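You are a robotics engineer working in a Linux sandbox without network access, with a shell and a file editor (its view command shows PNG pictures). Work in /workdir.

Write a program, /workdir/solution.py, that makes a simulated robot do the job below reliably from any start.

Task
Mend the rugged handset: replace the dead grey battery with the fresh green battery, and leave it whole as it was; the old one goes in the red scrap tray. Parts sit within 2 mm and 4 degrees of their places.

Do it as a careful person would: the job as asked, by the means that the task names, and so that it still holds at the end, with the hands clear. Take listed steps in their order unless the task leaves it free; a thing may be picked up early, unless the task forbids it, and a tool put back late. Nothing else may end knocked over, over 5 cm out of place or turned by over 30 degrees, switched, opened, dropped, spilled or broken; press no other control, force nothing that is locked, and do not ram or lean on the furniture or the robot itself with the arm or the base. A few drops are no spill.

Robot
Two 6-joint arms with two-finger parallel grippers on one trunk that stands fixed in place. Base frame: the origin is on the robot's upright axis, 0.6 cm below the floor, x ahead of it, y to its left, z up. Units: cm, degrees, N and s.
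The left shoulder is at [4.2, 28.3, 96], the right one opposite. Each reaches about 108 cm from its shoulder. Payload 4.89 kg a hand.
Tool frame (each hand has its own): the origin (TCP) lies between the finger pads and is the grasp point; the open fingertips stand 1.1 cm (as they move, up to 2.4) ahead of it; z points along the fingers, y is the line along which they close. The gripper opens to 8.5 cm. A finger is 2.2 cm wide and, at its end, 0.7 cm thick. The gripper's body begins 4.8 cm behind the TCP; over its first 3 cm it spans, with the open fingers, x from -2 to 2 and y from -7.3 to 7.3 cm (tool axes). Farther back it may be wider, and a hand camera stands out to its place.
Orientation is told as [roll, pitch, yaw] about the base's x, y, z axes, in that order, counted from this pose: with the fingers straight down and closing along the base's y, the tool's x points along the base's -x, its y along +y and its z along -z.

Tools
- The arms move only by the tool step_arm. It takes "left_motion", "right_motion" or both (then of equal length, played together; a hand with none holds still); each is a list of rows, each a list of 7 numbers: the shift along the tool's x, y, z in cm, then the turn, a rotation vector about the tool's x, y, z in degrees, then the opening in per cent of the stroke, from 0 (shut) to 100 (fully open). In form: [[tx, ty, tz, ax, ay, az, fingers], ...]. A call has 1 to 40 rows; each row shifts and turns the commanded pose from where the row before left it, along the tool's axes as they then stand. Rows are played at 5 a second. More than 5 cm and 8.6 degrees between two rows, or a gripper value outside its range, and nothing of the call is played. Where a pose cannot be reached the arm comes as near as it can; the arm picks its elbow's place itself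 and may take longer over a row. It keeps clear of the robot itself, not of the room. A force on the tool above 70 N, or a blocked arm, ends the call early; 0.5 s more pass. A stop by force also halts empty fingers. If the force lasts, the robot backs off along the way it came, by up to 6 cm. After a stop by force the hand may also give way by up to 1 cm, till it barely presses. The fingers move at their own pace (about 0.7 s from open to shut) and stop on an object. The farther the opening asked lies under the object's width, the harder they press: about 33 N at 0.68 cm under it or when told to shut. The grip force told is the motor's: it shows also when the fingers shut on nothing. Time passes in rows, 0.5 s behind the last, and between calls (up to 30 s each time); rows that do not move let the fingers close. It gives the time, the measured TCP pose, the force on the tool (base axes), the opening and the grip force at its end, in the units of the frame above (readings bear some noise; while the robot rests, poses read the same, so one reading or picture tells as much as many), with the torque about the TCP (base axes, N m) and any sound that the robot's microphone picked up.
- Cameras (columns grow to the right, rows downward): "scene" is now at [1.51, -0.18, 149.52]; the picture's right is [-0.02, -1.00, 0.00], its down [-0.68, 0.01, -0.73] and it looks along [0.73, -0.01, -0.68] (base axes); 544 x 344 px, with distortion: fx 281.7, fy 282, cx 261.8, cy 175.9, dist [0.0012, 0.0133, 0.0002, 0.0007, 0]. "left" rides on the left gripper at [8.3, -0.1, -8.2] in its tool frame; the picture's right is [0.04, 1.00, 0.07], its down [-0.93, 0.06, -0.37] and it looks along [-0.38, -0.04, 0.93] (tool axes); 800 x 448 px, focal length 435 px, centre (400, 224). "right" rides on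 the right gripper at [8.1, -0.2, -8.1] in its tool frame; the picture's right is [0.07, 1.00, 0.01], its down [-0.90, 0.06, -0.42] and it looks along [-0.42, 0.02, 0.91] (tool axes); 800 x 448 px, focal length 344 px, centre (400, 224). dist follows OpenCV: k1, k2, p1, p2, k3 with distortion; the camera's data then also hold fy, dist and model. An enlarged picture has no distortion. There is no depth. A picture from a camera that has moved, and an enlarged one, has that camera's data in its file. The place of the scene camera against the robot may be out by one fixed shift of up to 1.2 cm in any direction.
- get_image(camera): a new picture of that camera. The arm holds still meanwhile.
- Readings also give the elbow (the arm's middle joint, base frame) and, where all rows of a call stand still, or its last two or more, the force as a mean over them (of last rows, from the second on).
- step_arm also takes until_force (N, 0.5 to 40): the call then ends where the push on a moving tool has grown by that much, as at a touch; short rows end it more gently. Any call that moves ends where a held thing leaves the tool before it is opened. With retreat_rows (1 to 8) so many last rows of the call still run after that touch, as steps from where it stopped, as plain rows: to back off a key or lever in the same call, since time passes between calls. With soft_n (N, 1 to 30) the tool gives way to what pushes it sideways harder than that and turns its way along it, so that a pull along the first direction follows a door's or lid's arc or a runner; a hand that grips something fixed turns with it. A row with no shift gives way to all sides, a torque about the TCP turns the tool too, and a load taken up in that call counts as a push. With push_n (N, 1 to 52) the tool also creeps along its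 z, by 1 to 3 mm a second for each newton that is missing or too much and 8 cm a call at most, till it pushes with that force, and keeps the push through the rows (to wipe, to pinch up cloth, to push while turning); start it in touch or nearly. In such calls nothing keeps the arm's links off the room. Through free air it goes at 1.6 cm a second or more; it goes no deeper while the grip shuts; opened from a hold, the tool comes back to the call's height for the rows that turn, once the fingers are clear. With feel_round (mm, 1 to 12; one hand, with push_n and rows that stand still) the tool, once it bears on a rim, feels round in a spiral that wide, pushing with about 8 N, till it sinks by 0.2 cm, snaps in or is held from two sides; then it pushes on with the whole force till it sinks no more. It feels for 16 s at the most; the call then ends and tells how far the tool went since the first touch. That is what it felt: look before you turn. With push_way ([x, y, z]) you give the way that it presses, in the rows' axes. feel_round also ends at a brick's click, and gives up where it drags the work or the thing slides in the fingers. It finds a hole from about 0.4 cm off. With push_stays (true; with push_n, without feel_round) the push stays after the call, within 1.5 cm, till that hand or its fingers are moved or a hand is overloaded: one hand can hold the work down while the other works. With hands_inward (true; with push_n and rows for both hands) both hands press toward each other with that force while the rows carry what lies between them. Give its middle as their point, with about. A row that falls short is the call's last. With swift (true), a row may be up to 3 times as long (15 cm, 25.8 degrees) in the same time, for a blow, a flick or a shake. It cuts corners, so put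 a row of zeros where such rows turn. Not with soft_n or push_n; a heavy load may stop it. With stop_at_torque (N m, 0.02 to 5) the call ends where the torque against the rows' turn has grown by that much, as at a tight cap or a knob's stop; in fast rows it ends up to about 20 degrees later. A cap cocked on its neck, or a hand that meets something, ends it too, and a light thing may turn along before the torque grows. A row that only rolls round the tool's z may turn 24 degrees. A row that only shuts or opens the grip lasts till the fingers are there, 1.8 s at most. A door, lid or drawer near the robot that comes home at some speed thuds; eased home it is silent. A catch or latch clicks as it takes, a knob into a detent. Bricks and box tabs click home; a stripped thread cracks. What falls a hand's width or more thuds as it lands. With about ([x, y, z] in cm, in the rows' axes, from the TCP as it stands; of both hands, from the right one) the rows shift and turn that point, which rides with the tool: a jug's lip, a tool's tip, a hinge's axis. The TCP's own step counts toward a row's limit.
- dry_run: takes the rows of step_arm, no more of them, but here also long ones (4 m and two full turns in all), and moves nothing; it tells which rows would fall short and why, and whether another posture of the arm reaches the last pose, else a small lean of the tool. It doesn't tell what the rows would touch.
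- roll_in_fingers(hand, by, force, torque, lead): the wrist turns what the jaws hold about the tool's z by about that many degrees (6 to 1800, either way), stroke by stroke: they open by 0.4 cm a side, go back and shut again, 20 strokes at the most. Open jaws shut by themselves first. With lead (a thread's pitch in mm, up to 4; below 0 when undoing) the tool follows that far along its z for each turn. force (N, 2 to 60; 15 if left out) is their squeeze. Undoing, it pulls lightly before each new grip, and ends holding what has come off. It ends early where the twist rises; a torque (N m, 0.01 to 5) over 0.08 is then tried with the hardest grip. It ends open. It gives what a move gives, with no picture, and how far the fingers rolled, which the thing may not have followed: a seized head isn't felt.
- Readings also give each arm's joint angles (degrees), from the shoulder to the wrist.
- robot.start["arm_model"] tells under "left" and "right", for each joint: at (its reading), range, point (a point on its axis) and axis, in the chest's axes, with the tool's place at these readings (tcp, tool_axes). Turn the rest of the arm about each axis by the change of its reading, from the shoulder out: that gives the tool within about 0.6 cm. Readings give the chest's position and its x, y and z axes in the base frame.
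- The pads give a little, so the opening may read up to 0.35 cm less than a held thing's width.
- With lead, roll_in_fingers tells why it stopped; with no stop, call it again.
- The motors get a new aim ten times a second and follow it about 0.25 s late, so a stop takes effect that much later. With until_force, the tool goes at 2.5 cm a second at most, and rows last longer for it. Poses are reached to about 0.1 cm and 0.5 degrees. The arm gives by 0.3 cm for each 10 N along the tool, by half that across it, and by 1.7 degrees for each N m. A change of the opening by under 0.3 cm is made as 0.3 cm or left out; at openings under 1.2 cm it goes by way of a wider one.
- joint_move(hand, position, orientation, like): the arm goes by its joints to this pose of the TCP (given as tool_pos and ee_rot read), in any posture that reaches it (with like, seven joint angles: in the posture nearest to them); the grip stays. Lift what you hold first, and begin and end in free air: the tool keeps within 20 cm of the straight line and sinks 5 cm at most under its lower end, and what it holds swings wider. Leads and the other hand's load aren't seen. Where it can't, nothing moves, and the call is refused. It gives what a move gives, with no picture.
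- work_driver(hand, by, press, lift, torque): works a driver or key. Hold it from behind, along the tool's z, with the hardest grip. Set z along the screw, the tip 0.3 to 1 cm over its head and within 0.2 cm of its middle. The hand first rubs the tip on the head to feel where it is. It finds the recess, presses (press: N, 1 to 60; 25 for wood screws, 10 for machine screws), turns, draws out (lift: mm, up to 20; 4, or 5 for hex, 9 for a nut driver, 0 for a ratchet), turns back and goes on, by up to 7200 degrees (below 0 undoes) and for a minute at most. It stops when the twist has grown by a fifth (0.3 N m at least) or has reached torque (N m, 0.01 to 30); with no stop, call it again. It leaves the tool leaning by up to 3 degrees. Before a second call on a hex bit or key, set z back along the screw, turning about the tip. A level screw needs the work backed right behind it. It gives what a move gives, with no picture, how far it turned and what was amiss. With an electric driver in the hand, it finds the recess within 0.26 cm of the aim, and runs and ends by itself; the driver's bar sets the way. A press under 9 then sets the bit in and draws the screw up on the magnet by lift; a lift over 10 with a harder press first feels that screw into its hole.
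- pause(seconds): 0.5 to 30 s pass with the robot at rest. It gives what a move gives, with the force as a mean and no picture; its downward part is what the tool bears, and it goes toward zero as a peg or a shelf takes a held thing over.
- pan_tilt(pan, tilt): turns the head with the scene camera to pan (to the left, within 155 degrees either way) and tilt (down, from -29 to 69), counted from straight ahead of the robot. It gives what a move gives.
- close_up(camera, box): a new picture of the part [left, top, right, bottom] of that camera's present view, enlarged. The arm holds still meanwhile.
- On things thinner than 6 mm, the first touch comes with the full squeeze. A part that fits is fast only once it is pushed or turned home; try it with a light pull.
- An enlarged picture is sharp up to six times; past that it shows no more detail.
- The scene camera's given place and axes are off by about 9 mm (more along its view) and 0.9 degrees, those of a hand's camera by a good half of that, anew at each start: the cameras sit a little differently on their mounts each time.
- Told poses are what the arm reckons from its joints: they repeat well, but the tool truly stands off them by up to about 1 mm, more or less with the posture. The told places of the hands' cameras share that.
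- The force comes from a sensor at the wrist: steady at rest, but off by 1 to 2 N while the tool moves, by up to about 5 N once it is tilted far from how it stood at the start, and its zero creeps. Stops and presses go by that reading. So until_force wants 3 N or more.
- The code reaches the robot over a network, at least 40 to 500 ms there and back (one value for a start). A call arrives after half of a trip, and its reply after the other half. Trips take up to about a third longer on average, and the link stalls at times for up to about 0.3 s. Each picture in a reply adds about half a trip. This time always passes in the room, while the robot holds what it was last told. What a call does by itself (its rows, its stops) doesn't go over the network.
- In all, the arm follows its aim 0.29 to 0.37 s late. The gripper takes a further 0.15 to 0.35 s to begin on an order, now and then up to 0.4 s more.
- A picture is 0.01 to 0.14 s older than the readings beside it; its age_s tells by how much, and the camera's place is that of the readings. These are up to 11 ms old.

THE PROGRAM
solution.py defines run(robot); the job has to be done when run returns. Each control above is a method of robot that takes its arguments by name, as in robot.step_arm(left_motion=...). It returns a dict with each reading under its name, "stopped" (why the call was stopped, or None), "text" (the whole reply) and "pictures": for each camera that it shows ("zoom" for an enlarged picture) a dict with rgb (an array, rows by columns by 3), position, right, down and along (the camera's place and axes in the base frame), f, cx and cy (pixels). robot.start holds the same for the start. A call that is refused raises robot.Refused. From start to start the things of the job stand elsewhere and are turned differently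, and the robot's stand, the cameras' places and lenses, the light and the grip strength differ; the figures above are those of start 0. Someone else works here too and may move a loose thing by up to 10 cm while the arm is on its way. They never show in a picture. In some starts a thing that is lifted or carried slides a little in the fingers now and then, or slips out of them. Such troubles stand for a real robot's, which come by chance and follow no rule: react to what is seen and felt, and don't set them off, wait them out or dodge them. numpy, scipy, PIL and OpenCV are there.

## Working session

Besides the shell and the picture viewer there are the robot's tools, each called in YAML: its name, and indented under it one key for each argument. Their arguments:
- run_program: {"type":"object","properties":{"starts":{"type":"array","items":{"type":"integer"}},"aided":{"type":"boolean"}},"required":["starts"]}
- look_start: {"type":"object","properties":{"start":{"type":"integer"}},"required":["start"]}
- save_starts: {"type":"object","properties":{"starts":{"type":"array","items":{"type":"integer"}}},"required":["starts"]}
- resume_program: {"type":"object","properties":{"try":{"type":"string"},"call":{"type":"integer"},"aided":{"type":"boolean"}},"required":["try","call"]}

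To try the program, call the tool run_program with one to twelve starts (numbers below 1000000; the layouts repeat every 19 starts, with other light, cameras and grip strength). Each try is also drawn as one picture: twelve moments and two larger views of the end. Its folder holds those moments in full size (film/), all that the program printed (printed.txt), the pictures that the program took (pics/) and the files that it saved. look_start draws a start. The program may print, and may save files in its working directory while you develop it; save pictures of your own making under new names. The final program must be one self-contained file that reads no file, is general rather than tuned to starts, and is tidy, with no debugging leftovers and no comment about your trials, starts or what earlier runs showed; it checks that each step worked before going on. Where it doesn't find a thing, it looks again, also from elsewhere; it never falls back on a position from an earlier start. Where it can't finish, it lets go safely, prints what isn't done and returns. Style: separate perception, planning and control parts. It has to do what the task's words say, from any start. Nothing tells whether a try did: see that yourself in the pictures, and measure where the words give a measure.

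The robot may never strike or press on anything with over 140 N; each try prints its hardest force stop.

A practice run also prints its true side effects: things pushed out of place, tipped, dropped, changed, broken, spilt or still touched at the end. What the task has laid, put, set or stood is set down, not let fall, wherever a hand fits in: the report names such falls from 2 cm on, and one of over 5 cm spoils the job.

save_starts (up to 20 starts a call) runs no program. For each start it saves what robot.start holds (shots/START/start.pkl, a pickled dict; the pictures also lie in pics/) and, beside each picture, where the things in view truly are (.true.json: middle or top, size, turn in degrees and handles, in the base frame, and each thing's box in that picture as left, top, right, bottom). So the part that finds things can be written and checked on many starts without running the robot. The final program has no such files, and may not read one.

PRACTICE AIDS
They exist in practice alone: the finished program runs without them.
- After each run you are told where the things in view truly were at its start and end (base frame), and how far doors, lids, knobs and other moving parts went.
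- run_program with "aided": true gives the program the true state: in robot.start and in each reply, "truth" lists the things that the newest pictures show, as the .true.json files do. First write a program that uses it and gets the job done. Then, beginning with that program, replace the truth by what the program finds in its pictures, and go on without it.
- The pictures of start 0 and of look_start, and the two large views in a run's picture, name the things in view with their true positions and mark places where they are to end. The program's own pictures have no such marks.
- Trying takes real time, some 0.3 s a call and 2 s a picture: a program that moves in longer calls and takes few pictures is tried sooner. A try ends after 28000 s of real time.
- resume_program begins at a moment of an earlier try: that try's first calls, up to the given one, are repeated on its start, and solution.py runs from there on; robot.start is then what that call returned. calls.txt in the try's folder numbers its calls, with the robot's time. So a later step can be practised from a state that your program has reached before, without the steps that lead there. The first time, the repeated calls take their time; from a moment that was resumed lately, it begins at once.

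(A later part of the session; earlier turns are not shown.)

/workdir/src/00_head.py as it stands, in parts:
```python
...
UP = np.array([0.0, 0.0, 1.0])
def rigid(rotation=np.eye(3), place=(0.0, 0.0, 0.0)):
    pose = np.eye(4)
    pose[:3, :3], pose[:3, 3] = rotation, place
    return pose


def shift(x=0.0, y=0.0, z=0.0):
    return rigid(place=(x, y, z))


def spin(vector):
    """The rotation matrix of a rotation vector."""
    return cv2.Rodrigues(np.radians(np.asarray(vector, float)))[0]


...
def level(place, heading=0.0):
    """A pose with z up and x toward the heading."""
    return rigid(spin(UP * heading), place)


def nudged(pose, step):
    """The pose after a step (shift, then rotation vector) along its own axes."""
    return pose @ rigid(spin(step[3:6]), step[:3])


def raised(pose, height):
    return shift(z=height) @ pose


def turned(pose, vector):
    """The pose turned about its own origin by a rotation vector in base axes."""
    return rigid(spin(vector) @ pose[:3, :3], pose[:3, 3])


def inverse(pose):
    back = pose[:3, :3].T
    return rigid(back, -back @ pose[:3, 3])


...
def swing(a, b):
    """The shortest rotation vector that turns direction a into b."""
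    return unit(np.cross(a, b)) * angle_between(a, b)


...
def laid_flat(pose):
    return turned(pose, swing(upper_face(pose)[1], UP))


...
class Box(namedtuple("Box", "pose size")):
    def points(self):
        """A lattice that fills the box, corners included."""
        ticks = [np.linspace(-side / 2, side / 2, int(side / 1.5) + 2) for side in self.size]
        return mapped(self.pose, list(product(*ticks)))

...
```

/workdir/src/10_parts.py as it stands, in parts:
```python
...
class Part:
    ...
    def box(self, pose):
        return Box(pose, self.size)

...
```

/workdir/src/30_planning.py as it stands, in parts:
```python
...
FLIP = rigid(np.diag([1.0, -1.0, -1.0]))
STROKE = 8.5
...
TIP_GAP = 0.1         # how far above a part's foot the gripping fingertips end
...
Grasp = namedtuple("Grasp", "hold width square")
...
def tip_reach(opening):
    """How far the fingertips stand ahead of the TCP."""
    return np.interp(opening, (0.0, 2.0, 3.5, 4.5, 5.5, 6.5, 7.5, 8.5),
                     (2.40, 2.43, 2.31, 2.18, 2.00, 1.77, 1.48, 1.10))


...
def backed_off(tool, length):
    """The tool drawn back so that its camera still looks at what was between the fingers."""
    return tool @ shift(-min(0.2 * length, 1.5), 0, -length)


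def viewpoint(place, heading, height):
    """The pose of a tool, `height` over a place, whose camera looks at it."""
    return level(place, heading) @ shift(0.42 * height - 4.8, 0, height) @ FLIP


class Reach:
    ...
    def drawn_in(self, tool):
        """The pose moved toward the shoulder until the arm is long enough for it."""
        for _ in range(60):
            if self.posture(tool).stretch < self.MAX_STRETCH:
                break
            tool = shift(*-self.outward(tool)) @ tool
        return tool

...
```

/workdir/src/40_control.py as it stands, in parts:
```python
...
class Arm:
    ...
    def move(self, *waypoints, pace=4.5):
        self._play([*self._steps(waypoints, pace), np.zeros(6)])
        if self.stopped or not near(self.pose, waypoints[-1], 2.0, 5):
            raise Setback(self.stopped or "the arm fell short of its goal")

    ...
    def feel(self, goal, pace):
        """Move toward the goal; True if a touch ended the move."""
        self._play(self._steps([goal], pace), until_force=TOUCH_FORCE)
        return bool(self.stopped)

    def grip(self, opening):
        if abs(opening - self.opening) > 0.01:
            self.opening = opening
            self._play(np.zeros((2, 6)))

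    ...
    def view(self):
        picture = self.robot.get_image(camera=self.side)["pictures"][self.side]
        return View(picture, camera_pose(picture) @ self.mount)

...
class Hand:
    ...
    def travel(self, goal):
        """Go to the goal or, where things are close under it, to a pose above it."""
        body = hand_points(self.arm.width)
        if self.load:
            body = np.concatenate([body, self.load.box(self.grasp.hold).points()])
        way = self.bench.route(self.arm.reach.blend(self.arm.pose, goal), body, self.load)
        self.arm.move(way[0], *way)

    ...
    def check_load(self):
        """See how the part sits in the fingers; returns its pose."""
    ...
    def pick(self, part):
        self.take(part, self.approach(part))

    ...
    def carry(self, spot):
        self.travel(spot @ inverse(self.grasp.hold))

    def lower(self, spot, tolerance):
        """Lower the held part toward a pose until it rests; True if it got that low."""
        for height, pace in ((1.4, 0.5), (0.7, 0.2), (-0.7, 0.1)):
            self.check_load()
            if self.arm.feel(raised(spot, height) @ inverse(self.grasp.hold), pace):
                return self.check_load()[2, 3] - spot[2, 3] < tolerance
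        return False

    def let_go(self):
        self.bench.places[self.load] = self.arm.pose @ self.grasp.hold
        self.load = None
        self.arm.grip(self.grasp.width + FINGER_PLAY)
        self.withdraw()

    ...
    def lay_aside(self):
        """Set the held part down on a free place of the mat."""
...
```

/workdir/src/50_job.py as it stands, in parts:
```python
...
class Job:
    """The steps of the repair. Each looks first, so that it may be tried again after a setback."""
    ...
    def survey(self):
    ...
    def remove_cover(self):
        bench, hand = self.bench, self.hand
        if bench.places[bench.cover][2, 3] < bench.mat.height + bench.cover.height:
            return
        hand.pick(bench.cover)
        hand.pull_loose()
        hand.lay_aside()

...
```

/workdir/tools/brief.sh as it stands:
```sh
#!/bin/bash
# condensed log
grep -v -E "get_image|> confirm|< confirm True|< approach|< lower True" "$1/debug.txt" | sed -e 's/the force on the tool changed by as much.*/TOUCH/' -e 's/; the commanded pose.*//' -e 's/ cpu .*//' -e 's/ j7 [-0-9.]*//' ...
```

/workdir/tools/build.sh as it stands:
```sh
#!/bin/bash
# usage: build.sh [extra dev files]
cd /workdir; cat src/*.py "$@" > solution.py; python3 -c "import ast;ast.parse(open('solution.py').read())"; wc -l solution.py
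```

```bash
cd /workdir && tools/brief.sh runs/012_start10 | grep -E "^>|lower False|confirm False|None|TRUE fresh" | head -70; echo; tools/brief.sh runs/013_start12 | sed -n '/#61 /,/#73 /p;/#82 /,/#95 /p'; echo ======; tools/brief.sh runs/013_start14 | sed -n '/#94 /,/#125 /p'
```

```text
> survey
          TRUE fresh green battery [53.5, 26.1, 74.4] -59.0 0
> touch_top cover <[58.28 -4.32 77.34] h-85.1 t0.0> 2.100
> remove_cover
> approach cover
> take cover Grasp(<[0.   0.   1.54] h0.0 t180.0> w5.40 True)
> pull_loose
> lay_aside
> lower <[47.28 -4.75 74.55] h-85.1 t0.0> 0.400
> let_go
> scrap_dead_battery
> approach dead battery
> take dead battery Grasp(<[0.   0.   1.91] h0.0 t180.0> w3.86 True)
> lay_in_tray
> lower <[ 58.49 -25.19  74.78] h-70.6 t0.0> 0.500
> let_go
> fit_fresh_battery
> approach fresh battery
> take fresh battery Grasp(<[0.   0.   1.91] h-0.0 t180.0> w3.86 True)
          TRUE fresh green battery [53.5, 26.1, 74.4] -57.0 0
> insert <[58.16 -3.2  77.51] h-85.3 t0.0> 0.150
          TRUE fresh green battery [58.1, -3.3, 79.3] -85.0 0
> lower <[58.16 -3.2  77.51] h-85.3 t0.0> 0.150
          TRUE fresh green battery [58.2, -3.1, 78.9] -86.0 0
          TRUE fresh green battery [58.2, -3.3, 78.1] -86.0 0
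          TRUE fresh green battery [58.2, -3.2, 77.5] -86.0 0
> let_go
> refit_cover
> approach cover
  fit None support 0.11 of 3
> search cover
  < confirm False
> take cover Grasp(<[-0.    0.    1.95] h0.0 t180.0> w5.40 False)
> lay_aside
> lower <[44.04 -2.02 74.55] h-85.1 t0.0> 0.400
> let_go
> approach cover
> take cover Grasp(<[0.   0.   1.54] h0.0 t180.0> w5.40 True)
> insert <[58.28 -4.32 77.63] h-85.1 t0.0> 0.280
> lower <[58.28 -4.32 77.63] h-85.1 t0.0> 0.280
  < lower False
> lower <[58.28 -4.32 77.63] h-85.1 t0.0> 0.280
> let_go
> press_home cover <[58.28 -4.32 77.63] h-85.1 t0.0>
> touch_top cover <[58.28 -4.32 77.63] h-85.1 t0.0> 0.800
> leave

   #61 120.0 r 2  [52.09, -0.12, 94.3] [0.0, -0.2, 14.7] F [0.2, 0.3, -0.4] w 7.0
   #62 125.3 r 21  [59.2, -7.21, 85.4] [10.4, 16.3, -122.0] F [-0.9, 0.8, 0.4] w 7.0
  fit <[62.64 -4.7  76.25] h-37.2 t29.4> support 0.94 of 1
  < confirm False
  < plan_grasp Grasp(<[0.02 0.   2.16] h0.0 t165.0> w4.00 False)
   #64 127.3 r 2  [59.19, -7.21, 85.4] [10.4, 16.3, -122.0] F [-1.3, 0.6, -0.1] w 5.0
   #65 136.0 r 37  [55.09, -3.71, 83.17] [-26.3, 31.9, 135.8] F [-1.5, 2.4, -1.1] w 5.0
  fit <[62.67 -4.67 76.36] h-37.1 t29.6> support 0.97 of 1
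   #67 138.2 r 5  [59.6, -4.56, 79.91] [-26.3, 32.6, 136.1] F [-1.8, 2.3, -1.0] w 5.0
  fit <[62.66 -4.67 76.38] h-37.4 t30.1> support 0.98 of 1
> take dead battery Grasp(<[0.02 0.   2.16] h0.0 t165.0> w4.00 False)
   #69 140.0 r 3 feel [60.29, -4.58, 79.03] [-26.7, 33.1, 135.4] F [-1.5, 2.5, -0.9] w 5.0
   #70 143.1 r 15 feel [61.12, -4.61, 78.06] [-26.8, 33.1, 135.4] F [-2.8, 1.6, -0.3] w 5.0 stopped in row 12 (right hand): TOUCH
   #71 144.4 r 2  [61.03, -4.62, 78.28] [-26.7, 33.1, 135.4] F [-1.3, 2.4, -0.9] w 5.0
   #72 146.7 r 2  [61.03, -4.62, 78.29] [-26.7, 33.1, 135.4] F [-1.1, 2.6, -0.7] w 3.94
          TRUE dead grey battery [62.7, -4.6, 76.4] -38.0 30
> lay_in_tray
  < plan_tray_spot <[ 66.56 -17.79  75.15] h-81.2 t0.0>
   #73 148.5 r 11  [62.42, -7.81, 80.58] [-21.3, 24.9, 127.7] F [-0.3, 2.2, -1.1] w 0.0 stopped in row 5 (right hand): the held thing left the tool
   #82 171.2 r 2  [51.97, -0.15, 94.37] [0.1, -0.1, 14.9] F [0.6, -0.1, -0.1] w 5.03
   #83 177.1 r 24  [55.94, -4.7, 84.8] [-14.2, 29.0, 170.8] F [-1.1, 1.1, -0.5] w 5.03
  fit <[62.07 -3.25 76.69] h-9.8 t36.8> support 0.97 of 1
   #85 179.3 r 5  [59.53, -3.93, 80.11] [-14.3, 34.0, 170.3] F [-1.1, 1.8, -0.4] w 5.03
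  fit <[62.07 -3.27 76.7 ] h-9.7 t36.5> support 0.99 of 1
> take dead battery Grasp(<[0.   0.   1.87] h-0.0 t180.0> w4.00 True)
   #87 181.1 r 3 feel [60.19, -3.8, 79.36] [-14.2, 34.0, 170.3] F [-1.5, 1.4, -0.9] w 5.03
   #88 185.1 r 15 feel [61.23, -3.53, 78.02] [-14.5, 34.1, 170.2] F [-2.1, 1.4, 0.5] w 5.03 stopped in row 15 (right hand): TOUCH
   #89 186.3 r 2  [61.01, -3.63, 78.19] [-14.5, 34.1, 170.3] F [-0.5, 1.8, -0.9] w 5.03
   #90 188.7 r 2  [61.0, -3.63, 78.2] [-14.5, 34.1, 170.0] F [-0.8, 1.9, -0.6] w 4.01
> lay_in_tray
  < plan_tray_spot <[ 66.56 -17.79  75.15] h-81.2 t0.0>
   #91 192.5 r 14  [66.57, -17.72, 80.54] [-0.2, 0.1, 98.8] F [0.1, 0.9, -0.5] w 3.94
          TRUE dead grey battery [66.5, -17.4, 78.3] -81.0 0
          TRUE dead grey battery [66.5, -17.4, 78.3] -81.0 1
  < locate_tray <[ 66.44 -17.77  75.57] h98.7 t0.0>
  < plan_tray_spot <[ 66.44 -17.77  75.15] h-81.3 t0.0>
> lower <[ 66.44 -17.77  75.15] h-81.3 t0.0> 0.500
  fit <[ 66.54 -17.38  78.32] h-80.8 t0.4> support 0.91 of 1
   #94 194.9 r 4 feel [66.51, -18.07, 78.81] [-0.3, -0.4, 98.4] F [0.2, 0.5, 0.1] w 3.94
          TRUE dead grey battery [66.5, -17.8, 76.6] -82.0 0
  fit <[ 66.48 -17.77  76.58] h-81.3 t0.2> support 0.91 of 1
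   #96 196.9 r 4 feel [66.5, -18.11, 78.03] [0.4, 0.0, 98.4] F [0.1, -0.2, -0.2] w 3.94
          TRUE dead grey battery [66.4, -17.8, 75.6] -82.0 2
  fit <[ 66.47 -17.79  75.6 ] h-81.3 t2.2> support 0.90 of 1
   #98 199.5 r 12 feel [66.49, -18.17, 77.68] [0.0, -1.2, 98.5] F [0.1, -0.2, 0.7] w 3.94 stopped in row 8 (right hand): TOUCH
          TRUE dead grey battery [66.4, -17.8, 75.2] -82.0 1
  fit <[ 66.45 -17.8   75.25] h-81.3 t1.0> support 0.89 of 1
> let_go
   #100 201.5 r 2  [66.49, -18.17, 77.68] [0.0, -1.2, 98.5] F [0.0, -0.1, 0.5] w 4.96
          TRUE dead grey battery [66.4, -17.8, 75.2] -82.0 0
   #101 203.6 r 6  [66.22, -16.91, 85.7] [0.0, -1.2, 98.5] F [-0.2, 0.1, -0.7] w 4.96
  fit <[ 66.44 -17.84  75.15] h-81.3 t0.3> support 0.92 of 1
> fit_fresh_battery
> approach fresh battery
  < plan_grasp Grasp(<[0.   0.   1.87] h-0.0 t180.0> w4.00 True)
   #103 208.2 r 16  [49.72, 16.65, 84.82] [-0.1, 0.0, 164.7] F [-0.2, 0.1, -0.8] w 4.96
  fit <[50.91 16.3  74.3 ] h-16.0 t3.1> support 0.85 of 1
   #105 210.6 r 6  [51.22, 16.28, 78.77] [0.8, -2.9, 163.7] F [0.3, 0.2, 0.1] w 4.96
  fit <[51.04 16.27 74.79] h-16.3 t0.2> support 0.91 of 1
> take fresh battery Grasp(<[0.   0.   1.87] h-0.0 t180.0> w4.00 True)
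   #107 212.2 r 2 feel [50.98, 16.27, 78.07] [0.1, -0.2, 163.7] F [0.0, 0.1, 0.4] w 4.96
   #108 215.8 r 15 feel [50.96, 16.29, 76.42] [0.1, -0.2, 163.7] F [0.3, 0.2, 1.6] w 4.96 stopped in row 15 (right hand): TOUCH
   #109 217.1 r 2  [50.98, 16.3, 76.63] [0.1, -0.2, 163.7] F [-0.3, 0.0, -0.1] w 4.96
   #110 219.4 r 2  [51.01, 16.29, 76.65] [0.0, 0.1, 163.7] F [-0.5, 0.4, -0.3] w 3.94
          TRUE fresh green battery [51.1, 16.3, 74.8] -16.0 0
> insert <[64.85  4.58 77.99] h-75.2 t0.0> 0.150
   #111 222.6 r 11  [64.86, 4.68, 81.64] [0.1, 0.0, 105.0] F [-0.3, 0.7, -0.1] w 3.94
          TRUE fresh green battery [64.9, 4.5, 79.8] -75.0 0
> lower <[64.85  4.58 77.99] h-75.2 t0.0> 0.150
  fit <[64.9   4.56 79.75] h-74.8 t0.7> support 0.90 of 1
   #113 224.0 r 1 feel [64.89, 4.68, 81.32] [-0.1, -0.5, 104.6] F [-0.3, 0.8, -0.3] w 3.94
          TRUE fresh green battery [64.9, 4.6, 79.5] -75.0 1
  fit <[64.9   4.59 79.44] h-75.3 t0.3> support 0.90 of 1
   #115 226.1 r 4 feel [64.75, 4.62, 80.51] [-0.2, -0.9, 104.6] F [-0.2, 0.6, -0.4] w 3.94
          TRUE fresh green battery [64.8, 4.5, 78.7] -75.0 1
  fit <[64.8   4.54 78.65] h-75.3 t0.5> support 0.89 of 1
   #117 229.3 r 14 feel [64.8, 4.62, 79.85] [-0.1, -0.3, 104.6] F [0.5, 0.7, 0.7] w 3.94 stopped in row 11 (right hand): TOUCH
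          TRUE fresh green battery [64.8, 4.5, 78.0] -75.0 0
  fit <[64.84  4.58 78.02] h-75.3 t0.4> support 0.88 of 1
> let_go
   #119 231.3 r 2  [64.8, 4.62, 79.85] [-0.1, -0.3, 104.6] F [0.2, 0.7, 0.0] w 5.07
   #120 233.4 r 6  [64.41, 5.97, 87.88] [0.2, -0.5, 104.6] F [0.2, 0.9, -0.2] w 5.07
  fit <[64.85  4.58 77.97] h-75.2 t0.8> support 0.96 of 1
> refit_cover
> approach cover
  < plan_grasp Grasp(<[0.   0.   1.48] h-0.0 t180.0> w5.60 True)
   #122 235.4 r 2  [64.42, 5.98, 87.89] [0.2, -0.5, 104.6] F [0.3, 0.4, -0.4] w 6.66
   #123 237.7 r 7  [54.44, 1.13, 85.25] [0.0, -0.2, 105.1] F [0.6, 0.9, -0.1] w 6.66
  fit <[54.82 -0.36 74.92] h-75.2 t0.2> support 0.90 of 1
   #125 240.2 r 6  [54.9, -0.38, 78.81] [0.2, 0.3, 104.6] F [-0.6, -0.4, -0.2] w 6.66
  fit <[54.81 -0.36 74.97] h-75.2 t0.1> support 0.95 of 1
> take cover Grasp(<[0.   0.   1.48] h-0.0 t180.0> w5.60 True)
   #127 242.0 r 3 feel [54.77, -0.35, 77.92] [-0.4, 0.0, 105.1] F [0.0, 0.1, 0.4] w 6.66
   #128 246.1 r 16 feel [54.78, -0.33, 76.05] [0.0, -0.2, 104.6] F [0.1, 0.7, 0.6] w 6.66 stopped in row 16 (right hand): TOUCH
   #129 247.4 r 2  [54.78, -0.35, 76.36] [0.0, -0.2, 104.6] F [0.6, 0.6, -0.5] w 6.66
   #130 249.9 r 2  [54.78, -0.35, 76.38] [0.0, -0.2, 104.6] F [0.7, 1.0, -0.8] w 5.58
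> insert <[65.18  3.39 78.12] h-75.2 t0.0> 0.280
   #131 252.2 r 7  [65.14, 3.41, 82.04] [0.0, -0.2, 104.6] F [-0.6, 0.2, -0.5] w 5.58
          TRUE yellow battery cover [65.1, 3.4, 80.6] -75.0 0
> lower <[65.18  3.39 78.12] h-75.2 t0.0> 0.280
          TRUE yellow battery cover [65.1, 3.3, 80.6] -75.0 0
  fit <[65.16  3.35 80.65] h-75.1 t0.2> support 0.81 of 28
   #133 254.3 r 3 feel [65.15, 3.37, 80.94] [0.1, 0.3, 104.6] F [0.4, 1.0, 0.1] w 5.58
          TRUE yellow battery cover [65.2, 3.3, 79.5] -75.0 1
          TRUE yellow battery cover [65.2, 3.3, 79.5] -75.0 0
  fit <[65.18  3.32 79.54] h-75.1 t0.3> support 0.81 of 28
   #135 256.6 r 4 feel [65.16, 3.47, 80.18] [-0.4, 0.4, 104.6] F [-0.2, 0.6, -0.6] w 5.58
          TRUE yellow battery cover [65.2, 3.4, 78.7] -75.0 1
  fit <[65.17  3.49 78.77] h-75.1 t0.4> support 0.81 of 7
   #137 259.6 r 14 feel [65.17, 3.47, 79.68] [-0.2, -0.1, 104.6] F [0.4, 0.0, 0.9] w 5.58 stopped in row 9 (right hand): TOUCH
          TRUE yellow battery cover [65.2, 3.4, 78.3] -75.0 0
  fit <[65.16  3.46 78.28] h-75.1 t0.1> support 0.81 of 1
> let_go
   #139 261.8 r 2  [65.17, 3.47, 79.68] [-0.2, -0.1, 104.6] F [-0.1, 0.2, 0.1] w 6.56
          TRUE yellow battery cover [65.2, 3.4, 78.2] -75.0 0
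   #140 263.8 r 6  [64.74, 4.91, 87.71] [-0.2, -0.1, 104.7] F [0.0, 0.3, 0.0] w 6.56
  fit <[65.19  3.42 78.26] h-75.2 t0.1> support 0.92 of 1
> press_home cover <[65.18  3.39 78.12] h-75.2 t0.0>
> touch_top cover <[65.18  3.39 78.12] h-75.2 t0.0> 0.800
   #142 266.0 r 2  [64.75, 4.89, 87.72] [-0.2, -0.1, 104.6] F [-0.1, 0.6, -0.2] w 0.0
   #143 267.5 r 3  [65.18, 3.36, 81.88] [-0.2, -0.1, 104.6] F [-0.1, 0.2, 0.4] w 0.0
   #144 270.4 r 15 feel [65.19, 3.38, 81.21] [0.0, 0.4, 104.6] F [-0.3, 0.2, 0.7] w 0.0 stopped in row 11 (right hand): TOUCH
  < touch_top 78.810
   #145 271.7 r 2  [65.2, 3.38, 81.19] [0.0, 0.3, 104.6] F [-0.5, -0.2, 3.6] w 0.0
   #146 272.9 r 2  [65.21, 3.38, 81.18] [-0.1, 0.3, 104.6] F [-1.5, -0.8, 7.9] w 0.0
   #147 274.2 r 2  [65.22, 3.38, 81.16] [-0.1, 0.3, 104.6] F [-2.5, -1.6, 12.2] w 0.0
   #148 275.5 r 2  [65.24, 3.39, 81.14] [-0.1, 0.3, 104.6] F [-3.8, -2.3, 15.8] w 0.0
   #149 276.7 r 2  [65.24, 3.4, 81.13] [-0.1, 0.3, 104.6] F [-5.2, -2.9, 20.2] w 0.0
   #150 278.0 r 2  [65.2, 3.35, 81.03] [-0.1, 0.3, 104.7] F [-5.8, -4.0, 22.5] w 0.0 heard: snap
          TRUE yellow battery cover [65.2, 3.4, 78.1] -75.0 0
   #151 279.3 r 2  [65.21, 3.35, 82.49] [0.0, 0.4, 104.6] F [0.2, 0.1, 0.0] w 0.0
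   #152 281.3 r 6  [64.81, 4.84, 90.51] [0.0, 0.4, 104.7] F [-0.1, 0.4, -0.9] w 0.0
   #153 283.6 r 2  [64.82, 4.83, 90.5] [0.0, 0.4, 104.6] F [-0.3, 0.1, -0.8] w 8.47
  fit <[65.21  3.42 78.14] h-75.2 t0.4> support 0.91 of 1
PRINT Done: the handset is whole with the fresh battery, and the dead one is in the tray.
> leave
   #155 286.8 r 10  [64.78, 4.75, 115.95] [0.0, 0.4, 104.6] F [0.2, 0.3, -1.5] w 8.47
   #156 292.1 r 22  [30.19, -46.33, 117.87] [0.2, 0.1, 0.2] F [0.9, 1.1, -0.3] w 8.47
PRINT calls 156 time 292.1
======
   #94 202.2 l 35  [62.4, 8.08, 84.44] [3.0, 2.3, 124.1] F [0.2, 0.3, 0.5] w 7.04
  fit None support 0.52 of 3
> search fresh battery
   #96 204.8 l 2  [62.4, 8.08, 84.45] [3.0, 2.4, 124.1] F [0.3, 0.2, 0.4] w 8.52
   #97 209.4 l 17  [59.61, 5.21, 94.41] [-0.1, 0.0, 13.6] F [0.5, -0.3, -0.3] w 8.52
  fit <[63.83  6.32 75.14] h-145.6 t25.0> support 0.69 of 8
  < confirm False
  < plan_grasp Grasp(<[0.   0.   1.51] h90.0 t180.0> w5.99 False)
   #99 213.0 l 2  [59.61, 5.21, 94.41] [-0.1, 0.0, 13.6] F [0.4, -0.2, -0.3] w 7.04
   #100 217.9 l 18  [60.51, 10.59, 83.92] [-2.3, 24.7, 123.4] F [0.8, -0.1, -0.3] w 7.04
  fit <[63.63  6.23 75.48] h-145.8 t25.3> support 0.78 of 3
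   #102 220.9 l 6  [62.51, 7.59, 79.1] [-1.7, 25.5, 123.6] F [0.8, 0.9, 0.4] w 7.04
  fit <[63.67  6.22 75.57] h-146.3 t24.7> support 0.90 of 1
> take fresh battery Grasp(<[0.   0.   1.51] h90.0 t180.0> w5.99 False)
   #104 223.2 l 3 feel [63.04, 7.22, 78.22] [-0.2, 24.8, 123.7] F [0.7, 0.5, 0.0] w 7.04
   #105 227.5 l 16 feel [63.5, 6.61, 76.69] [-0.1, 24.8, 123.7] F [0.9, 1.0, 1.2] w 7.04 stopped in row 16 (left hand): TOUCH
   #106 229.0 l 2  [63.41, 6.77, 76.94] [-0.2, 24.8, 123.7] F [1.4, 0.1, 0.0] w 7.04
   #107 231.8 l 2  [63.4, 6.78, 76.95] [-0.2, 24.8, 123.7] F [1.1, 0.3, 0.1] w 6.04
          TRUE fresh green battery [63.7, 6.3, 75.6] -146.0 24
> lay_aside
  < plan_spot <[66.86 13.45 74.87] h-146.3 t0.0>
   #108 234.4 l 7  [66.86, 13.41, 78.61] [-0.1, -0.4, 123.7] F [0.2, -0.1, -0.6] w 6.0
          TRUE fresh green battery [66.8, 13.5, 76.9] -146.0 0
> lower <[66.86 13.45 74.87] h-146.3 t0.0> 0.400
  fit <[66.78 13.55 76.79] h-146.7 t0.3> support 0.88 of 1
   #110 236.5 l 2 feel [66.98, 13.32, 78.04] [0.1, 0.1, 123.7] F [0.4, 0.3, -0.2] w 6.0
          TRUE fresh green battery [66.9, 13.4, 76.3] -146.0 1
  fit <[66.9  13.44 76.21] h-146.6 t0.3> support 0.88 of 1
   #112 238.9 l 4 feel [66.89, 13.31, 77.41] [-0.1, -0.3, 124.2] F [0.4, 0.4, -0.5] w 6.0
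          TRUE fresh green battery [66.8, 13.4, 75.6] -146.0 0
  fit <[66.81 13.42 75.59] h-146.2 t0.1> support 0.89 of 1
   #114 243.0 l 15 feel [66.89, 13.3, 76.58] [0.0, -0.3, 124.2] F [0.3, -0.3, 1.3] w 6.0 stopped in row 13 (left hand): TOUCH
          TRUE fresh green battery [66.8, 13.4, 74.8] -146.0 0
  fit <[66.8  13.42 74.77] h-146.1 t0.1> support 0.86 of 1
> let_go
   #116 245.6 l 2  [66.89, 13.31, 76.58] [-0.1, -0.3, 124.2] F [0.2, 0.0, 0.7] w 7.0
   #117 247.9 l 6  [66.03, 14.54, 84.51] [-0.2, -0.2, 124.2] F [0.8, 0.1, 0.0] w 7.0
  fit <[66.75 13.46 74.64] h-146.2 t0.2> support 0.93 of 1
> approach fresh battery
  < plan_grasp Grasp(<[0.   0.   1.87] h-0.0 t180.0> w3.99 True)
   #119 250.6 l 2  [66.03, 14.54, 84.5] [-0.2, -0.2, 124.2] F [0.5, 0.1, -0.1] w 5.0
   #120 254.8 l 15  [67.97, 14.31, 84.56] [-0.2, -0.2, 33.9] F [-0.6, 0.0, 0.1] w 5.0
  fit <[66.81 13.44 74.75] h-145.8 t0.3> support 0.94 of 1
   #122 257.4 l 5  [66.77, 13.4, 79.1] [0.0, 0.2, 34.0] F [0.2, 0.0, 0.2] w 5.0
  fit <[66.79 13.41 74.8 ] h-145.8 t0.4> support 0.94 of 1
> take fresh battery Grasp(<[0.   0.   1.87] h-0.0 t180.0> w3.99 True)
   #124 259.6 l 3 feel [66.85, 13.45, 78.06] [0.0, 0.2, 34.0] F [0.0, 0.8, 0.3] w 5.0
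   #125 263.6 l 15 feel [66.87, 13.42, 76.46] [0.0, 0.1, 34.5] F [-0.1, 0.7, 1.5] w 5.0 stopped in row 15 (left hand): TOUCH
```

```bash
cd /workdir && ls runs/013_start12/pics | grep png | tr '\n' ' '; echo; ls runs/013_start14/pics | grep png | tr '\n' ' '; cat tools/mont.py
```

```text
000_left.png 000_right.png 000_scene.png 007_scene.png 008_zoom.png 009_zoom.png 012_right.png 015_right.png 017_right.png 020_right.png 022_right.png 032_right.png 034_right.png 043_right.png 045_right.png 048_right.png 050_right.png 054_right.png 058_right.png 060_right.png 072_right.png 075_right.png 077_right.png 081_right.png 086_right.png 088_right.png 099_right.png 102_right.png 104_right.png 108_right.png 110_right.png 117_right.png 118_right.png 120_right.png 122_right.png 125_right.png 128_right.png 130_right.png 133_right.png 140_right.png 142_right.png 144_right.png 146_right.png 149_right.png 153_right.png 155_right.png 162_right.png 164_right.png 166_right.png 168_right.png 172_right.png 186_right.png 
000_left.png 000_right.png 000_scene.png 007_scene.png 008_zoom.png 009_zoom.png 012_left.png 015_left.png 017_left.png 020_left.png 023_left.png 032_left.png 034_left.png 044_left.png 046_left.png 049_left.png 052_left.png 055_left.png 059_left.png 062_left.png 070_left.png 071_left.png 073_left.png 075_left.png 078_left.png 082_left.png 084_left.png 087_left.png 098_left.png 102_left.png 104_left.png 115_left.png 118_left.png 122_left.png 125_left.png 129_left.png 131_left.png 138_left.png 140_left.png 142_left.png 145_left.png 148_left.png 151_left.png 154_left.png 160_left.png 163_left.png 165_left.png 167_left.png 170_left.png 174_left.png 176_left.png 183_left.png 185_left.png 187_left.png 189_left.png 193_left.png 208_left.png import sys, cv2, numpy as np, os
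def mont(files, out, cols=2, w=None):
    ims=[cv2.imread(f) if isinstance(f,str) else f for f in files]
    if w is None: w=max(i.shape[1] for i in ims)
    ims=[cv2.resize(i,(w,int(i.shape[0]*w/i.shape[1])),interpolation=cv2.INTER_CUBIC if w>i.shape[1] else cv2.INTER_AREA) for i in ims]
    h=max(i.shape[0] for i in ims)
    rows=(len(ims)+cols-1)//cols
    M=np.zeros((rows*h,cols*w,3),np.uint8)
    for k,i in enumerate(ims):
        i=i.copy()
        if isinstance(files[k],str):
            lab='/'.join(files[k].replace('/pics','').split('/')[-2:])
            cv2.putText(i,lab,(3,12),0,0.4,(0,0,0),3);cv2.putText(i,lab,(3,12),0,0.4,(255,255,255),1)
        M[(k//cols)*h:(k//cols)*h+i.shape[0],(k%cols)*w:(k%cols+1)*w]=i
    cv2.imwrite(out,M)
if __name__=='__main__':
    mont(sys.argv[4:],sys.argv[1],int(sys.argv[2]),int(sys.argv[3]) or None)
```

```bash
cd /workdir && python3 tools/mont.py tmp/m.png 3 600 runs/013_start12/pics/{054,058,060,072,075,077,081,086,088}_right.png runs/013_start14/pics/{098,102,104}_left.png; tools/brief.sh runs/012_start10 | sed -n '/> refit_cover/,/> leave/p' | head -90
```

```text
> refit_cover
> approach cover
  < plan_grasp Grasp(<[-0.    0.    1.54] h0.0 t180.0> w5.40 True)
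   #83 125.3 l 2  [58.13, -1.59, 87.36] [0.1, 0.3, 93.8] F [0.3, -0.3, 0.5] w 6.44
   #84 127.4 l 7  [47.21, -3.23, 84.89] [-0.1, -0.1, 94.8] F [0.5, 0.0, 0.3] w 6.44
  fit <[47.36 -4.77 74.53] h-85.0 t0.5> support 0.94 of 1
   #86 129.4 l 6  [47.33, -4.77, 78.59] [-0.1, -0.2, 94.8] F [0.0, 0.0, 0.4] w 6.44
          TRUE yellow battery cover [40.0, 0.6, 74.5] -92.0 0
          TRUE yellow battery cover [39.9, 0.7, 74.5] -92.0 0
  fit None support 0.11 of 3
> search cover
   #88 131.3 l 2  [47.33, -4.78, 78.58] [-0.1, -0.1, 94.8] F [0.0, -0.1, 0.5] w 8.51
          TRUE yellow battery cover [39.5, 0.9, 74.5] -92.0 0
   #89 133.8 l 9  [46.55, -8.23, 93.97] [0.0, 0.2, 75.3] F [0.0, 0.2, 0.6] w 8.51
  fit <[39.27  1.14 74.11] h-91.1 t1.3> support 0.90 of 4
  < confirm False
  < plan_grasp Grasp(<[-0.    0.    1.95] h0.0 t180.0> w5.40 False)
   #91 137.7 l 2  [46.56, -8.23, 93.97] [0.0, 0.2, 75.3] F [0.2, 0.1, 0.7] w 6.44
   #92 140.2 l 9  [39.26, 2.65, 85.78] [-0.1, 0.1, 88.5] F [0.5, -0.1, 0.5] w 6.44
  fit <[39.48  0.97 74.55] h-91.0 t0.7> support 0.97 of 1
   #94 142.2 l 6  [39.42, 1.01, 78.93] [0.4, 0.0, 89.0] F [0.4, -0.2, 0.8] w 6.44
  fit <[39.42  0.96 74.56] h-91.0 t0.5> support 0.96 of 1
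> take cover Grasp(<[-0.    0.    1.95] h0.0 t180.0> w5.40 False)
   #96 143.6 l 3 feel [39.5, 1.0, 77.91] [-0.2, 0.1, 89.0] F [0.2, 0.2, 0.7] w 6.44
   #97 147.5 l 16 feel [39.4, 1.01, 75.83] [-0.1, 0.1, 89.0] F [0.5, -0.5, 0.4] w 6.44
   #98 148.6 l 2  [39.4, 0.9, 76.59] [-0.2, -0.4, 89.0] F [0.0, 0.0, 0.4] w 6.44
   #99 151.0 l 2  [39.39, 0.9, 76.61] [-0.2, -0.4, 89.0] F [-0.6, 0.5, 3.3] w 5.4
          TRUE yellow battery cover [39.4, 0.9, 74.5] -92.0 0
> lay_aside
  < plan_spot <[44.04 -2.02 74.55] h-85.1 t0.0>
   #100 152.8 l 5  [44.09, -1.98, 78.18] [0.5, 0.1, 95.0] F [-0.2, -0.2, 0.5] w 5.4
          TRUE yellow battery cover [44.1, -2.0, 76.1] -86.0 1
> lower <[44.04 -2.02 74.55] h-85.1 t0.0> 0.400
  fit <[44.02 -2.   76.18] h-84.8 t0.4> support 0.92 of 1
   #102 153.7 l 1 feel [44.11, -2.01, 77.9] [0.1, -0.3, 94.5] F [0.0, 0.0, 0.2] w 5.4
          TRUE yellow battery cover [44.1, -2.0, 75.9] -86.0 0
  fit <[44.06 -1.97 75.88] h-85.3 t0.2> support 0.93 of 1
   #104 155.3 l 4 feel [44.05, -2.04, 77.33] [0.0, -0.2, 94.9] F [-0.1, -0.1, 0.4] w 5.4
          TRUE yellow battery cover [44.0, -2.0, 75.3] -86.0 0
  fit <[43.98 -1.99 75.3 ] h-84.9 t0.2> support 0.93 of 1
   #106 158.1 l 15 feel [44.03, -2.03, 76.59] [-0.1, -0.3, 94.9] F [0.0, -0.4, 0.7] w 5.4 stopped in row 11 (left hand): TOUCH
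          TRUE yellow battery cover [44.0, -2.0, 74.5] -86.0 0
  fit <[43.98 -1.99 74.56] h-84.8 t0.4> support 0.94 of 1
> let_go
   #108 159.7 l 2  [44.04, -2.01, 76.59] [0.0, 0.2, 94.4] F [0.1, 0.0, 0.8] w 6.4
   #109 161.5 l 6  [43.96, -0.56, 84.55] [0.0, 0.2, 94.4] F [0.2, -0.1, 0.2] w 6.4
  fit <[44.07 -1.97 74.53] h-85.1 t0.5> support 0.94 of 1
> approach cover
  < plan_grasp Grasp(<[0.   0.   1.54] h0.0 t180.0> w5.40 True)
   #111 163.1 l 4  [43.98, -0.47, 84.55] [0.4, -0.4, 94.9] F [0.0, -0.2, 0.2] w 6.4
  fit <[44.05 -1.97 74.52] h-85.0 t0.4> support 0.94 of 1
   #113 165.1 l 6  [44.02, -1.98, 78.55] [0.0, 0.1, 95.0] F [0.2, 0.0, 0.6] w 6.4
  fit <[43.98 -1.99 74.59] h-85.1 t0.5> support 0.95 of 1
> take cover Grasp(<[0.   0.   1.54] h0.0 t180.0> w5.40 True)
   #115 166.5 l 3 feel [44.04, -1.98, 77.55] [0.0, 0.1, 95.0] F [0.3, -0.4, 0.4] w 6.4
   #116 170.5 l 16 feel [44.04, -2.0, 75.77] [0.0, 0.1, 95.0] F [0.0, -0.5, 1.3] w 6.4 stopped in row 16 (left hand): TOUCH
   #117 171.6 l 2  [44.05, -2.0, 76.06] [0.1, 0.1, 95.0] F [0.5, 0.2, 0.1] w 6.4
   #118 173.9 l 2  [44.06, -2.0, 76.08] [0.0, 0.1, 95.0] F [0.1, 0.0, 0.3] w 5.4
          TRUE yellow battery cover [44.1, -2.0, 74.5] -86.0 0
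> insert <[58.28 -4.32 77.63] h-85.1 t0.0> 0.280
   #119 176.3 l 8  [58.2, -4.29, 81.75] [-0.3, 0.1, 94.9] F [-0.2, 0.2, 0.5] w 5.4
          TRUE yellow battery cover [58.2, -4.3, 80.2] -86.0 0
> lower <[58.28 -4.32 77.63] h-85.1 t0.0> 0.280
  fit <[58.18 -4.28 80.18] h-85.0 t0.6> support 0.90 of 1
   #121 177.9 l 3 feel [58.33, -4.32, 80.55] [0.2, 0.1, 94.9] F [0.1, -0.1, 0.4] w 5.4
          TRUE yellow battery cover [58.3, -4.3, 79.0] -86.0 0
  fit <[58.26 -4.29 79.01] h-84.9 t0.3> support 0.90 of 1
   #123 179.4 l 4 feel [58.39, -4.37, 79.88] [0.3, 0.5, 94.5] F [0.6, -0.1, 0.3] w 5.4
          TRUE yellow battery cover [58.4, -4.4, 78.3] -86.0 1
  fit <[58.32 -4.36 78.36] h-85.4 t0.2> support 0.90 of 1
   #125 181.5 l 15 feel [58.33, -4.35, 79.46] [0.3, 0.6, 94.4] F [0.0, 0.1, 0.5] w 5.4 stopped in row 7 (left hand): TOUCH
          TRUE yellow battery cover [58.3, -4.3, 77.9] -86.0 1
  fit <[58.26 -4.34 77.92] h-85.5 t0.2> support 0.90 of 1
  < lower False
   #127 182.8 l 2  [58.33, -4.33, 81.12] [0.3, 0.6, 94.4] F [0.2, 0.0, -0.1] w 5.4
          TRUE yellow battery cover [58.3, -4.3, 79.6] -86.0 1
> lower <[58.28 -4.32 77.63] h-85.1 t0.0> 0.280
  fit <[58.27 -4.35 79.61] h-85.4 t0.3> support 0.91 of 1
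   #129 183.9 l 2 feel [58.36, -4.38, 80.5] [0.2, 0.1, 94.9] F [0.2, 0.0, 0.8] w 5.4
          TRUE yellow battery cover [58.4, -4.3, 79.0] -86.0 0
  fit <[58.31 -4.33 78.98] h-85.0 t0.3> support 0.90 of 1
   #131 185.5 l 4 feel [58.33, -4.32, 79.85] [0.7, 0.5, 95.0] F [0.4, 0.0, 0.7] w 5.4
          TRUE yellow battery cover [58.3, -4.3, 78.3] -86.0 1
  fit <[58.24 -4.33 78.33] h-84.9 t0.4> support 0.90 of 1
   #133 188.3 l 15 feel [58.33, -4.35, 79.31] [0.3, 0.4, 95.0] F [-0.1, 0.1, 1.3] w 5.4 stopped in row 11 (left hand): TOUCH
          TRUE yellow battery cover [58.3, -4.3, 77.8] -86.0 0
  fit <[58.27 -4.33 77.79] h-84.9 t0.0> support 0.90 of 1
> let_go
   #135 189.9 l 2  [58.33, -4.35, 79.31] [0.3, 0.4, 95.0] F [0.0, 0.0, 0.6] w 6.4
          TRUE yellow battery cover [58.3, -4.3, 77.7] -86.0 0
```

View /workdir/tmp/m.png

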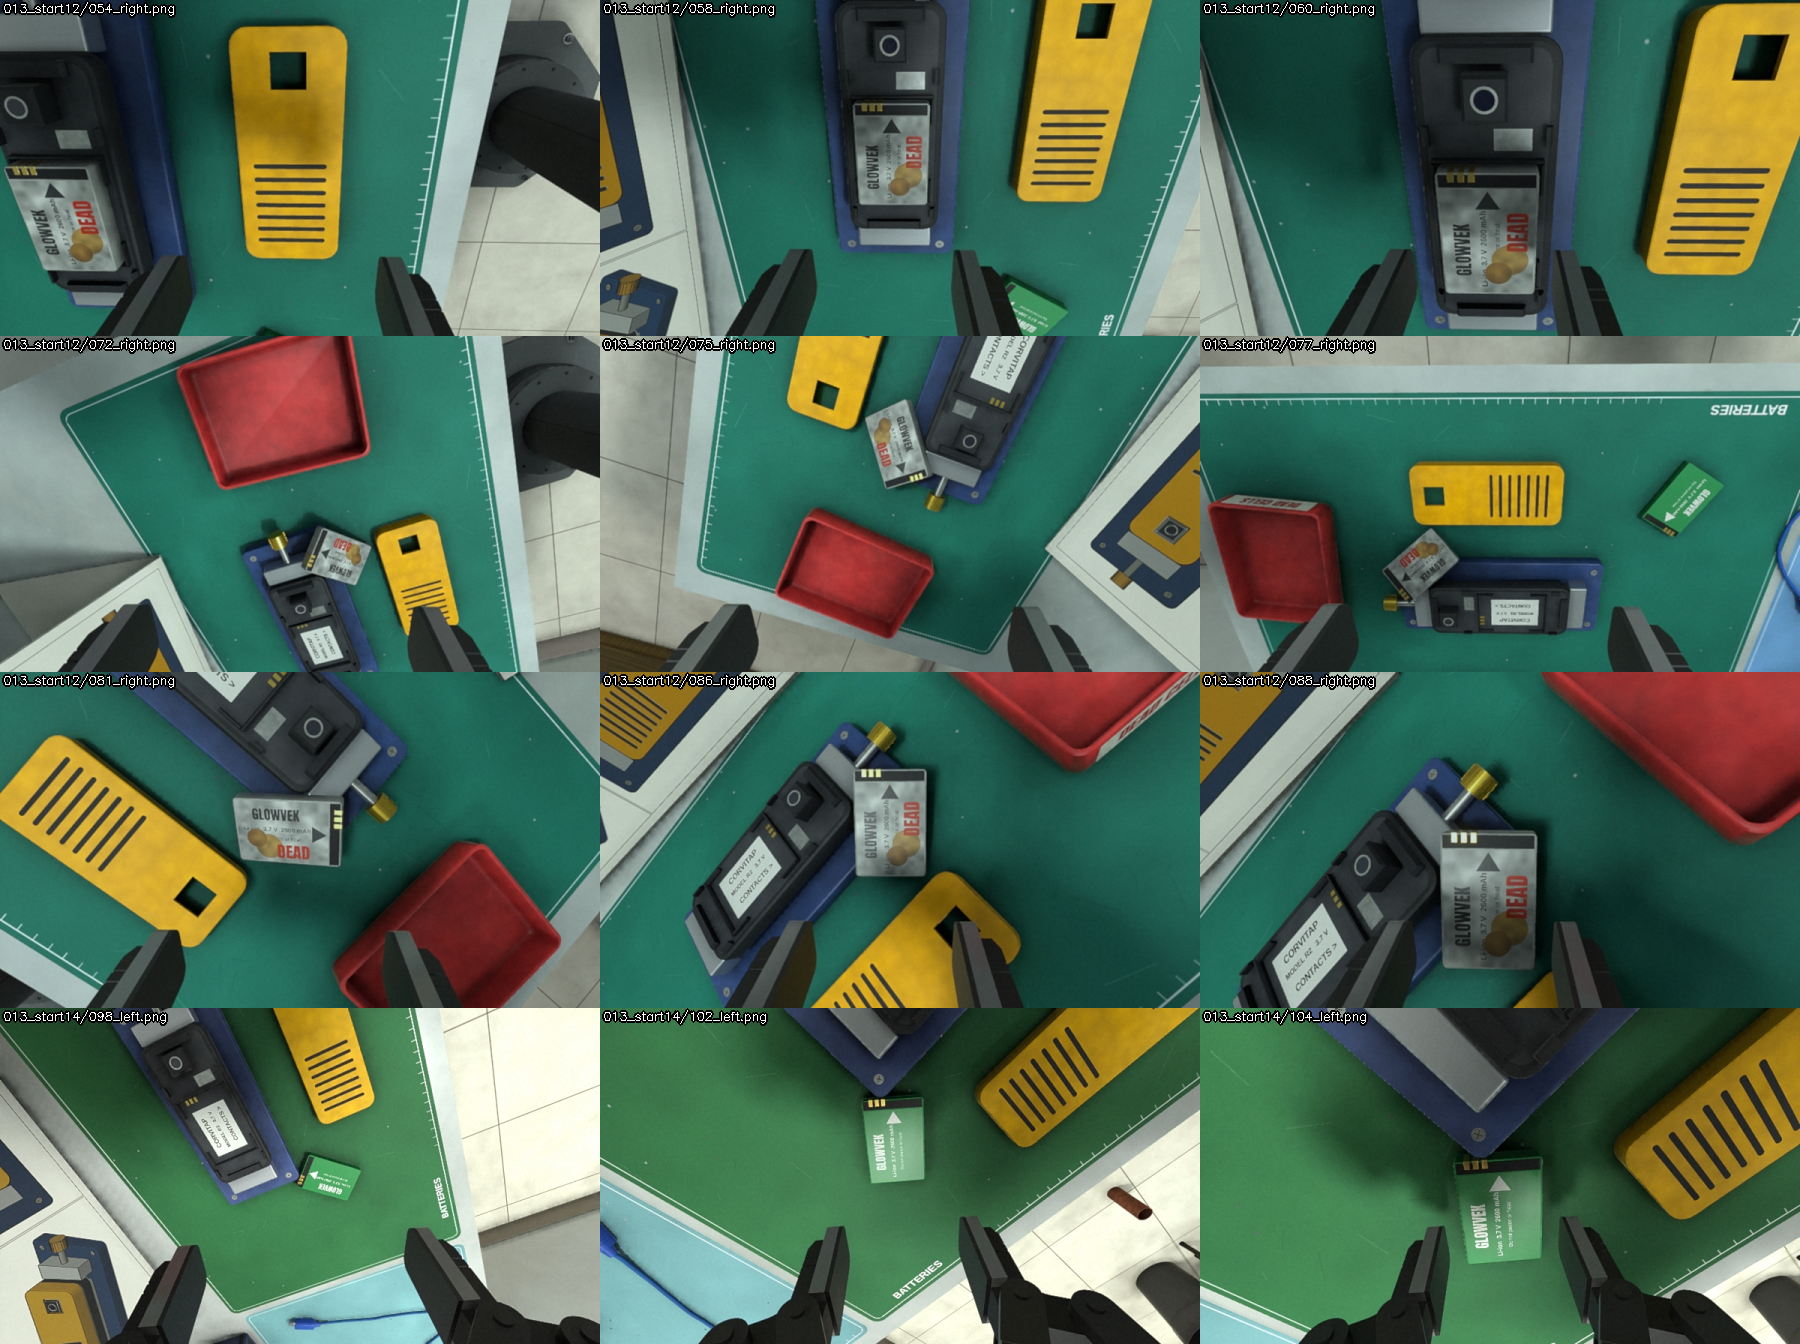

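```bash
cd /workdir && cat > dev/e5.py <<'E'


def lean_grasp(part, lean, along=0, face=1):
    width = part.size[1 - along]
    drop = part.height - TIP_GAP - 1.1 * abs(np.sin(np.radians(lean)))
    tips = nudged(rigid(spin((90 - 90 * face, 0, 0))) @ level((0, 0, 0), 90 * along), (0, 0, part.height / 2 - drop, 0, lean, 0))
    return Grasp(inverse(tips @ FLIP @ shift(z=-tip_reach(width))), width, False)

def stand(job, part, along):
    hand, arm, bench = job.hand, job.hand.arm, job.bench
    g = lean_grasp(part, -52, along)
    globals()['plan_grasp'], old = (lambda *a: g), plan_grasp
    hand.pick(part)
    globals()['plan_grasp'] = old
    now = arm.pose @ g.hold
    arm.move(raised(arm.pose, 5))
    hand.check_load()
    up = arm.pose[:3, 2] * (1, 1, 0)
    spot = laid_flat(turned(now, swing(-up, UP)))
    spot = raised(spot, bench.mat.height - part.box(spot).points()[:, 2].min())
    hand.carry(spot)
    hand.lower(spot, 0.4)
    hand.let_go()
    arm.view()
    arm.grip(STROKE)
    for turn in (90, 0, -90):
        hand.travel(arm.reach.drawn_in(viewpoint(spot[:3, 3], bench.front + turn, 14)))
        arm.view()
    return spot, g

def finish(job, part, spot, g):
    hand, arm, bench = job.hand, job.hand.arm, job.bench
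    tool = turned(spot, UP * 180) @ inverse(g.hold)
    g2 = g._replace(hold=inverse(tool) @ spot)
    arm.grip(g.width + 1)
    hand.travel(backed_off(tool, 8)); arm.view()
    arm.move(tool @ shift(z=-2.5)); arm.view()
    arm.move(tool, pace=0.5); arm.grip(0); arm.view()
    hand.load, hand.grasp = part, g2
    arm.move(raised(arm.pose, 2))
    flat = laid_flat(turned(spot, swing(-spot[:3, 2], UP)))
    flat = raised(flat, bench.mat.height - part.box(flat).points()[:, 2].min())
    hand.carry(flat); arm.view()
    arm.feel(raised(flat, -0.5) @ inverse(g2.hold), 0.15); arm.view()
    hand.let_go(); arm.view()
    arm.grip(STROKE)
    for turn, h in ((90, 8), (70, 20), (0, 20), (-70, 20)):
        hand.travel(arm.reach.drawn_in(viewpoint(spot[:3, 3], bench.front + turn, h)))
        arm.view()

def _run(robot):
    job = Job(robot); job.survey()
    b, hand = job.bench, job.hand
    hand.pick(b.fresh); hand.lay_aside()
    finish(job, b.fresh, *stand(job, b.fresh, 0))
    job.remove_cover()
    hand.pick(b.dead); hand.lay_aside()
    finish(job, b.dead, *stand(job, b.dead, 0))
E
tools/build.sh dev/trace.py dev/e5.py
```

```text
1411 solution.py
```

run_program:
  starts: [1]
  aided: true

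```text
start 1: the program ran to its end; ended at 252 s after 136 calls; force stops 0; side effects: none; picture: runs/015_start1/film.png
truly, at the start (base frame, cm): fresh green battery middle [40.3, 14.3, 74.5], turned -176.0 degrees; yellow battery cover middle [56.1, 9.5, 77.8], turned -77.0 degrees; cell tray top [59.7, -8.2, 74.4], turned -88.0 degrees; leaflet middle [75.8, 21.1, 87.0], turned -81.0 degrees; red scrap tray middle [59.7, -8.2, 75.3], turned -88.0 degrees; blue plug middle [54.4, 45.8, 74.7], turned -81.0 degrees; blue plug middle [54.0, 47.5, 74.7], turned -60.0 degrees; blue lead middle [42.5, 47.4, 74.2]; white plug middle [48.4, 59.3, 74.5], turned -97.0 degrees
truly, at the end (base frame, cm): fresh green battery middle [41.0, 13.9, 74.5], turned 103.0 degrees; yellow battery cover middle [45.2, 1.3, 74.6], turned -77.0 degrees; dead grey battery middle [52.2, 24.4, 74.5], turned -77.0 degrees; cell tray top [59.7, -8.2, 74.4], turned -88.0 degrees; blue plug middle [54.4, 45.8, 74.7], turned -81.0 degrees; blue plug middle [54.0, 47.5, 74.7], turned -60.0 degrees; blue lead middle [42.5, 47.4, 74.2]; leaflet middle [75.8, 21.1, 87.0], turned -81.0 degrees; white plug middle [48.4, 59.3, 74.5], turned -97.0 degrees; white lead middle [39.5, 60.4, 74.2]; white plug middle [51.6, 64.0, 74.5], turned -68.0 degrees; red scrap tray middle [59.7, -8.2, 75.3], turned -88.0 degrees
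Traceback (most recent call last):
  File "solution.py", line 1350, in run
    try: _run(r)
         ~~~~^^^
  File "solution.py", line 1411, in _run
    finish(job, b.dead, *stand(job, b.dead, 0))
                         ~~~~~^^^^^^^^^^^^^^^^
  File "solution.py", line 1366, in stand
    hand.pick(part)
    ~~~~~~~~~^^^^^^
  File "solution.py", line 1032, in pick
    self.take(part, self.approach(part))
                    ~~~~~~~~~~~~~^^^^^^
  File "solution.py", line 1309, in g
    t = time.process_time(); r = f(*a, **k)
                                 ~^^^^^^^^^
  File "solution.py", line 994, in approach
    self.travel(backed_off(self.bench.places[part] @ inverse(grasp.hold), 8))
    ~~~~~~~~~~~^^^^^^^^^^^^^^^^^^^^^^^^^^^^^^^^^^^^^^^^^^^^^^^^^^^^^^^^^^^^^^
  File "solution.py", line 940, in travel
    self.arm.move(way[0], *way)
    ~~~~~~~~~~~~~^^^^^^^^^^^^^^
  File "solution.py", line 891, in move
    raise Setback(self.stopped or "the arm fell short of its goal")
<run_path>.Setback: the arm fell short of its goal

calls 136 time 252.2
```

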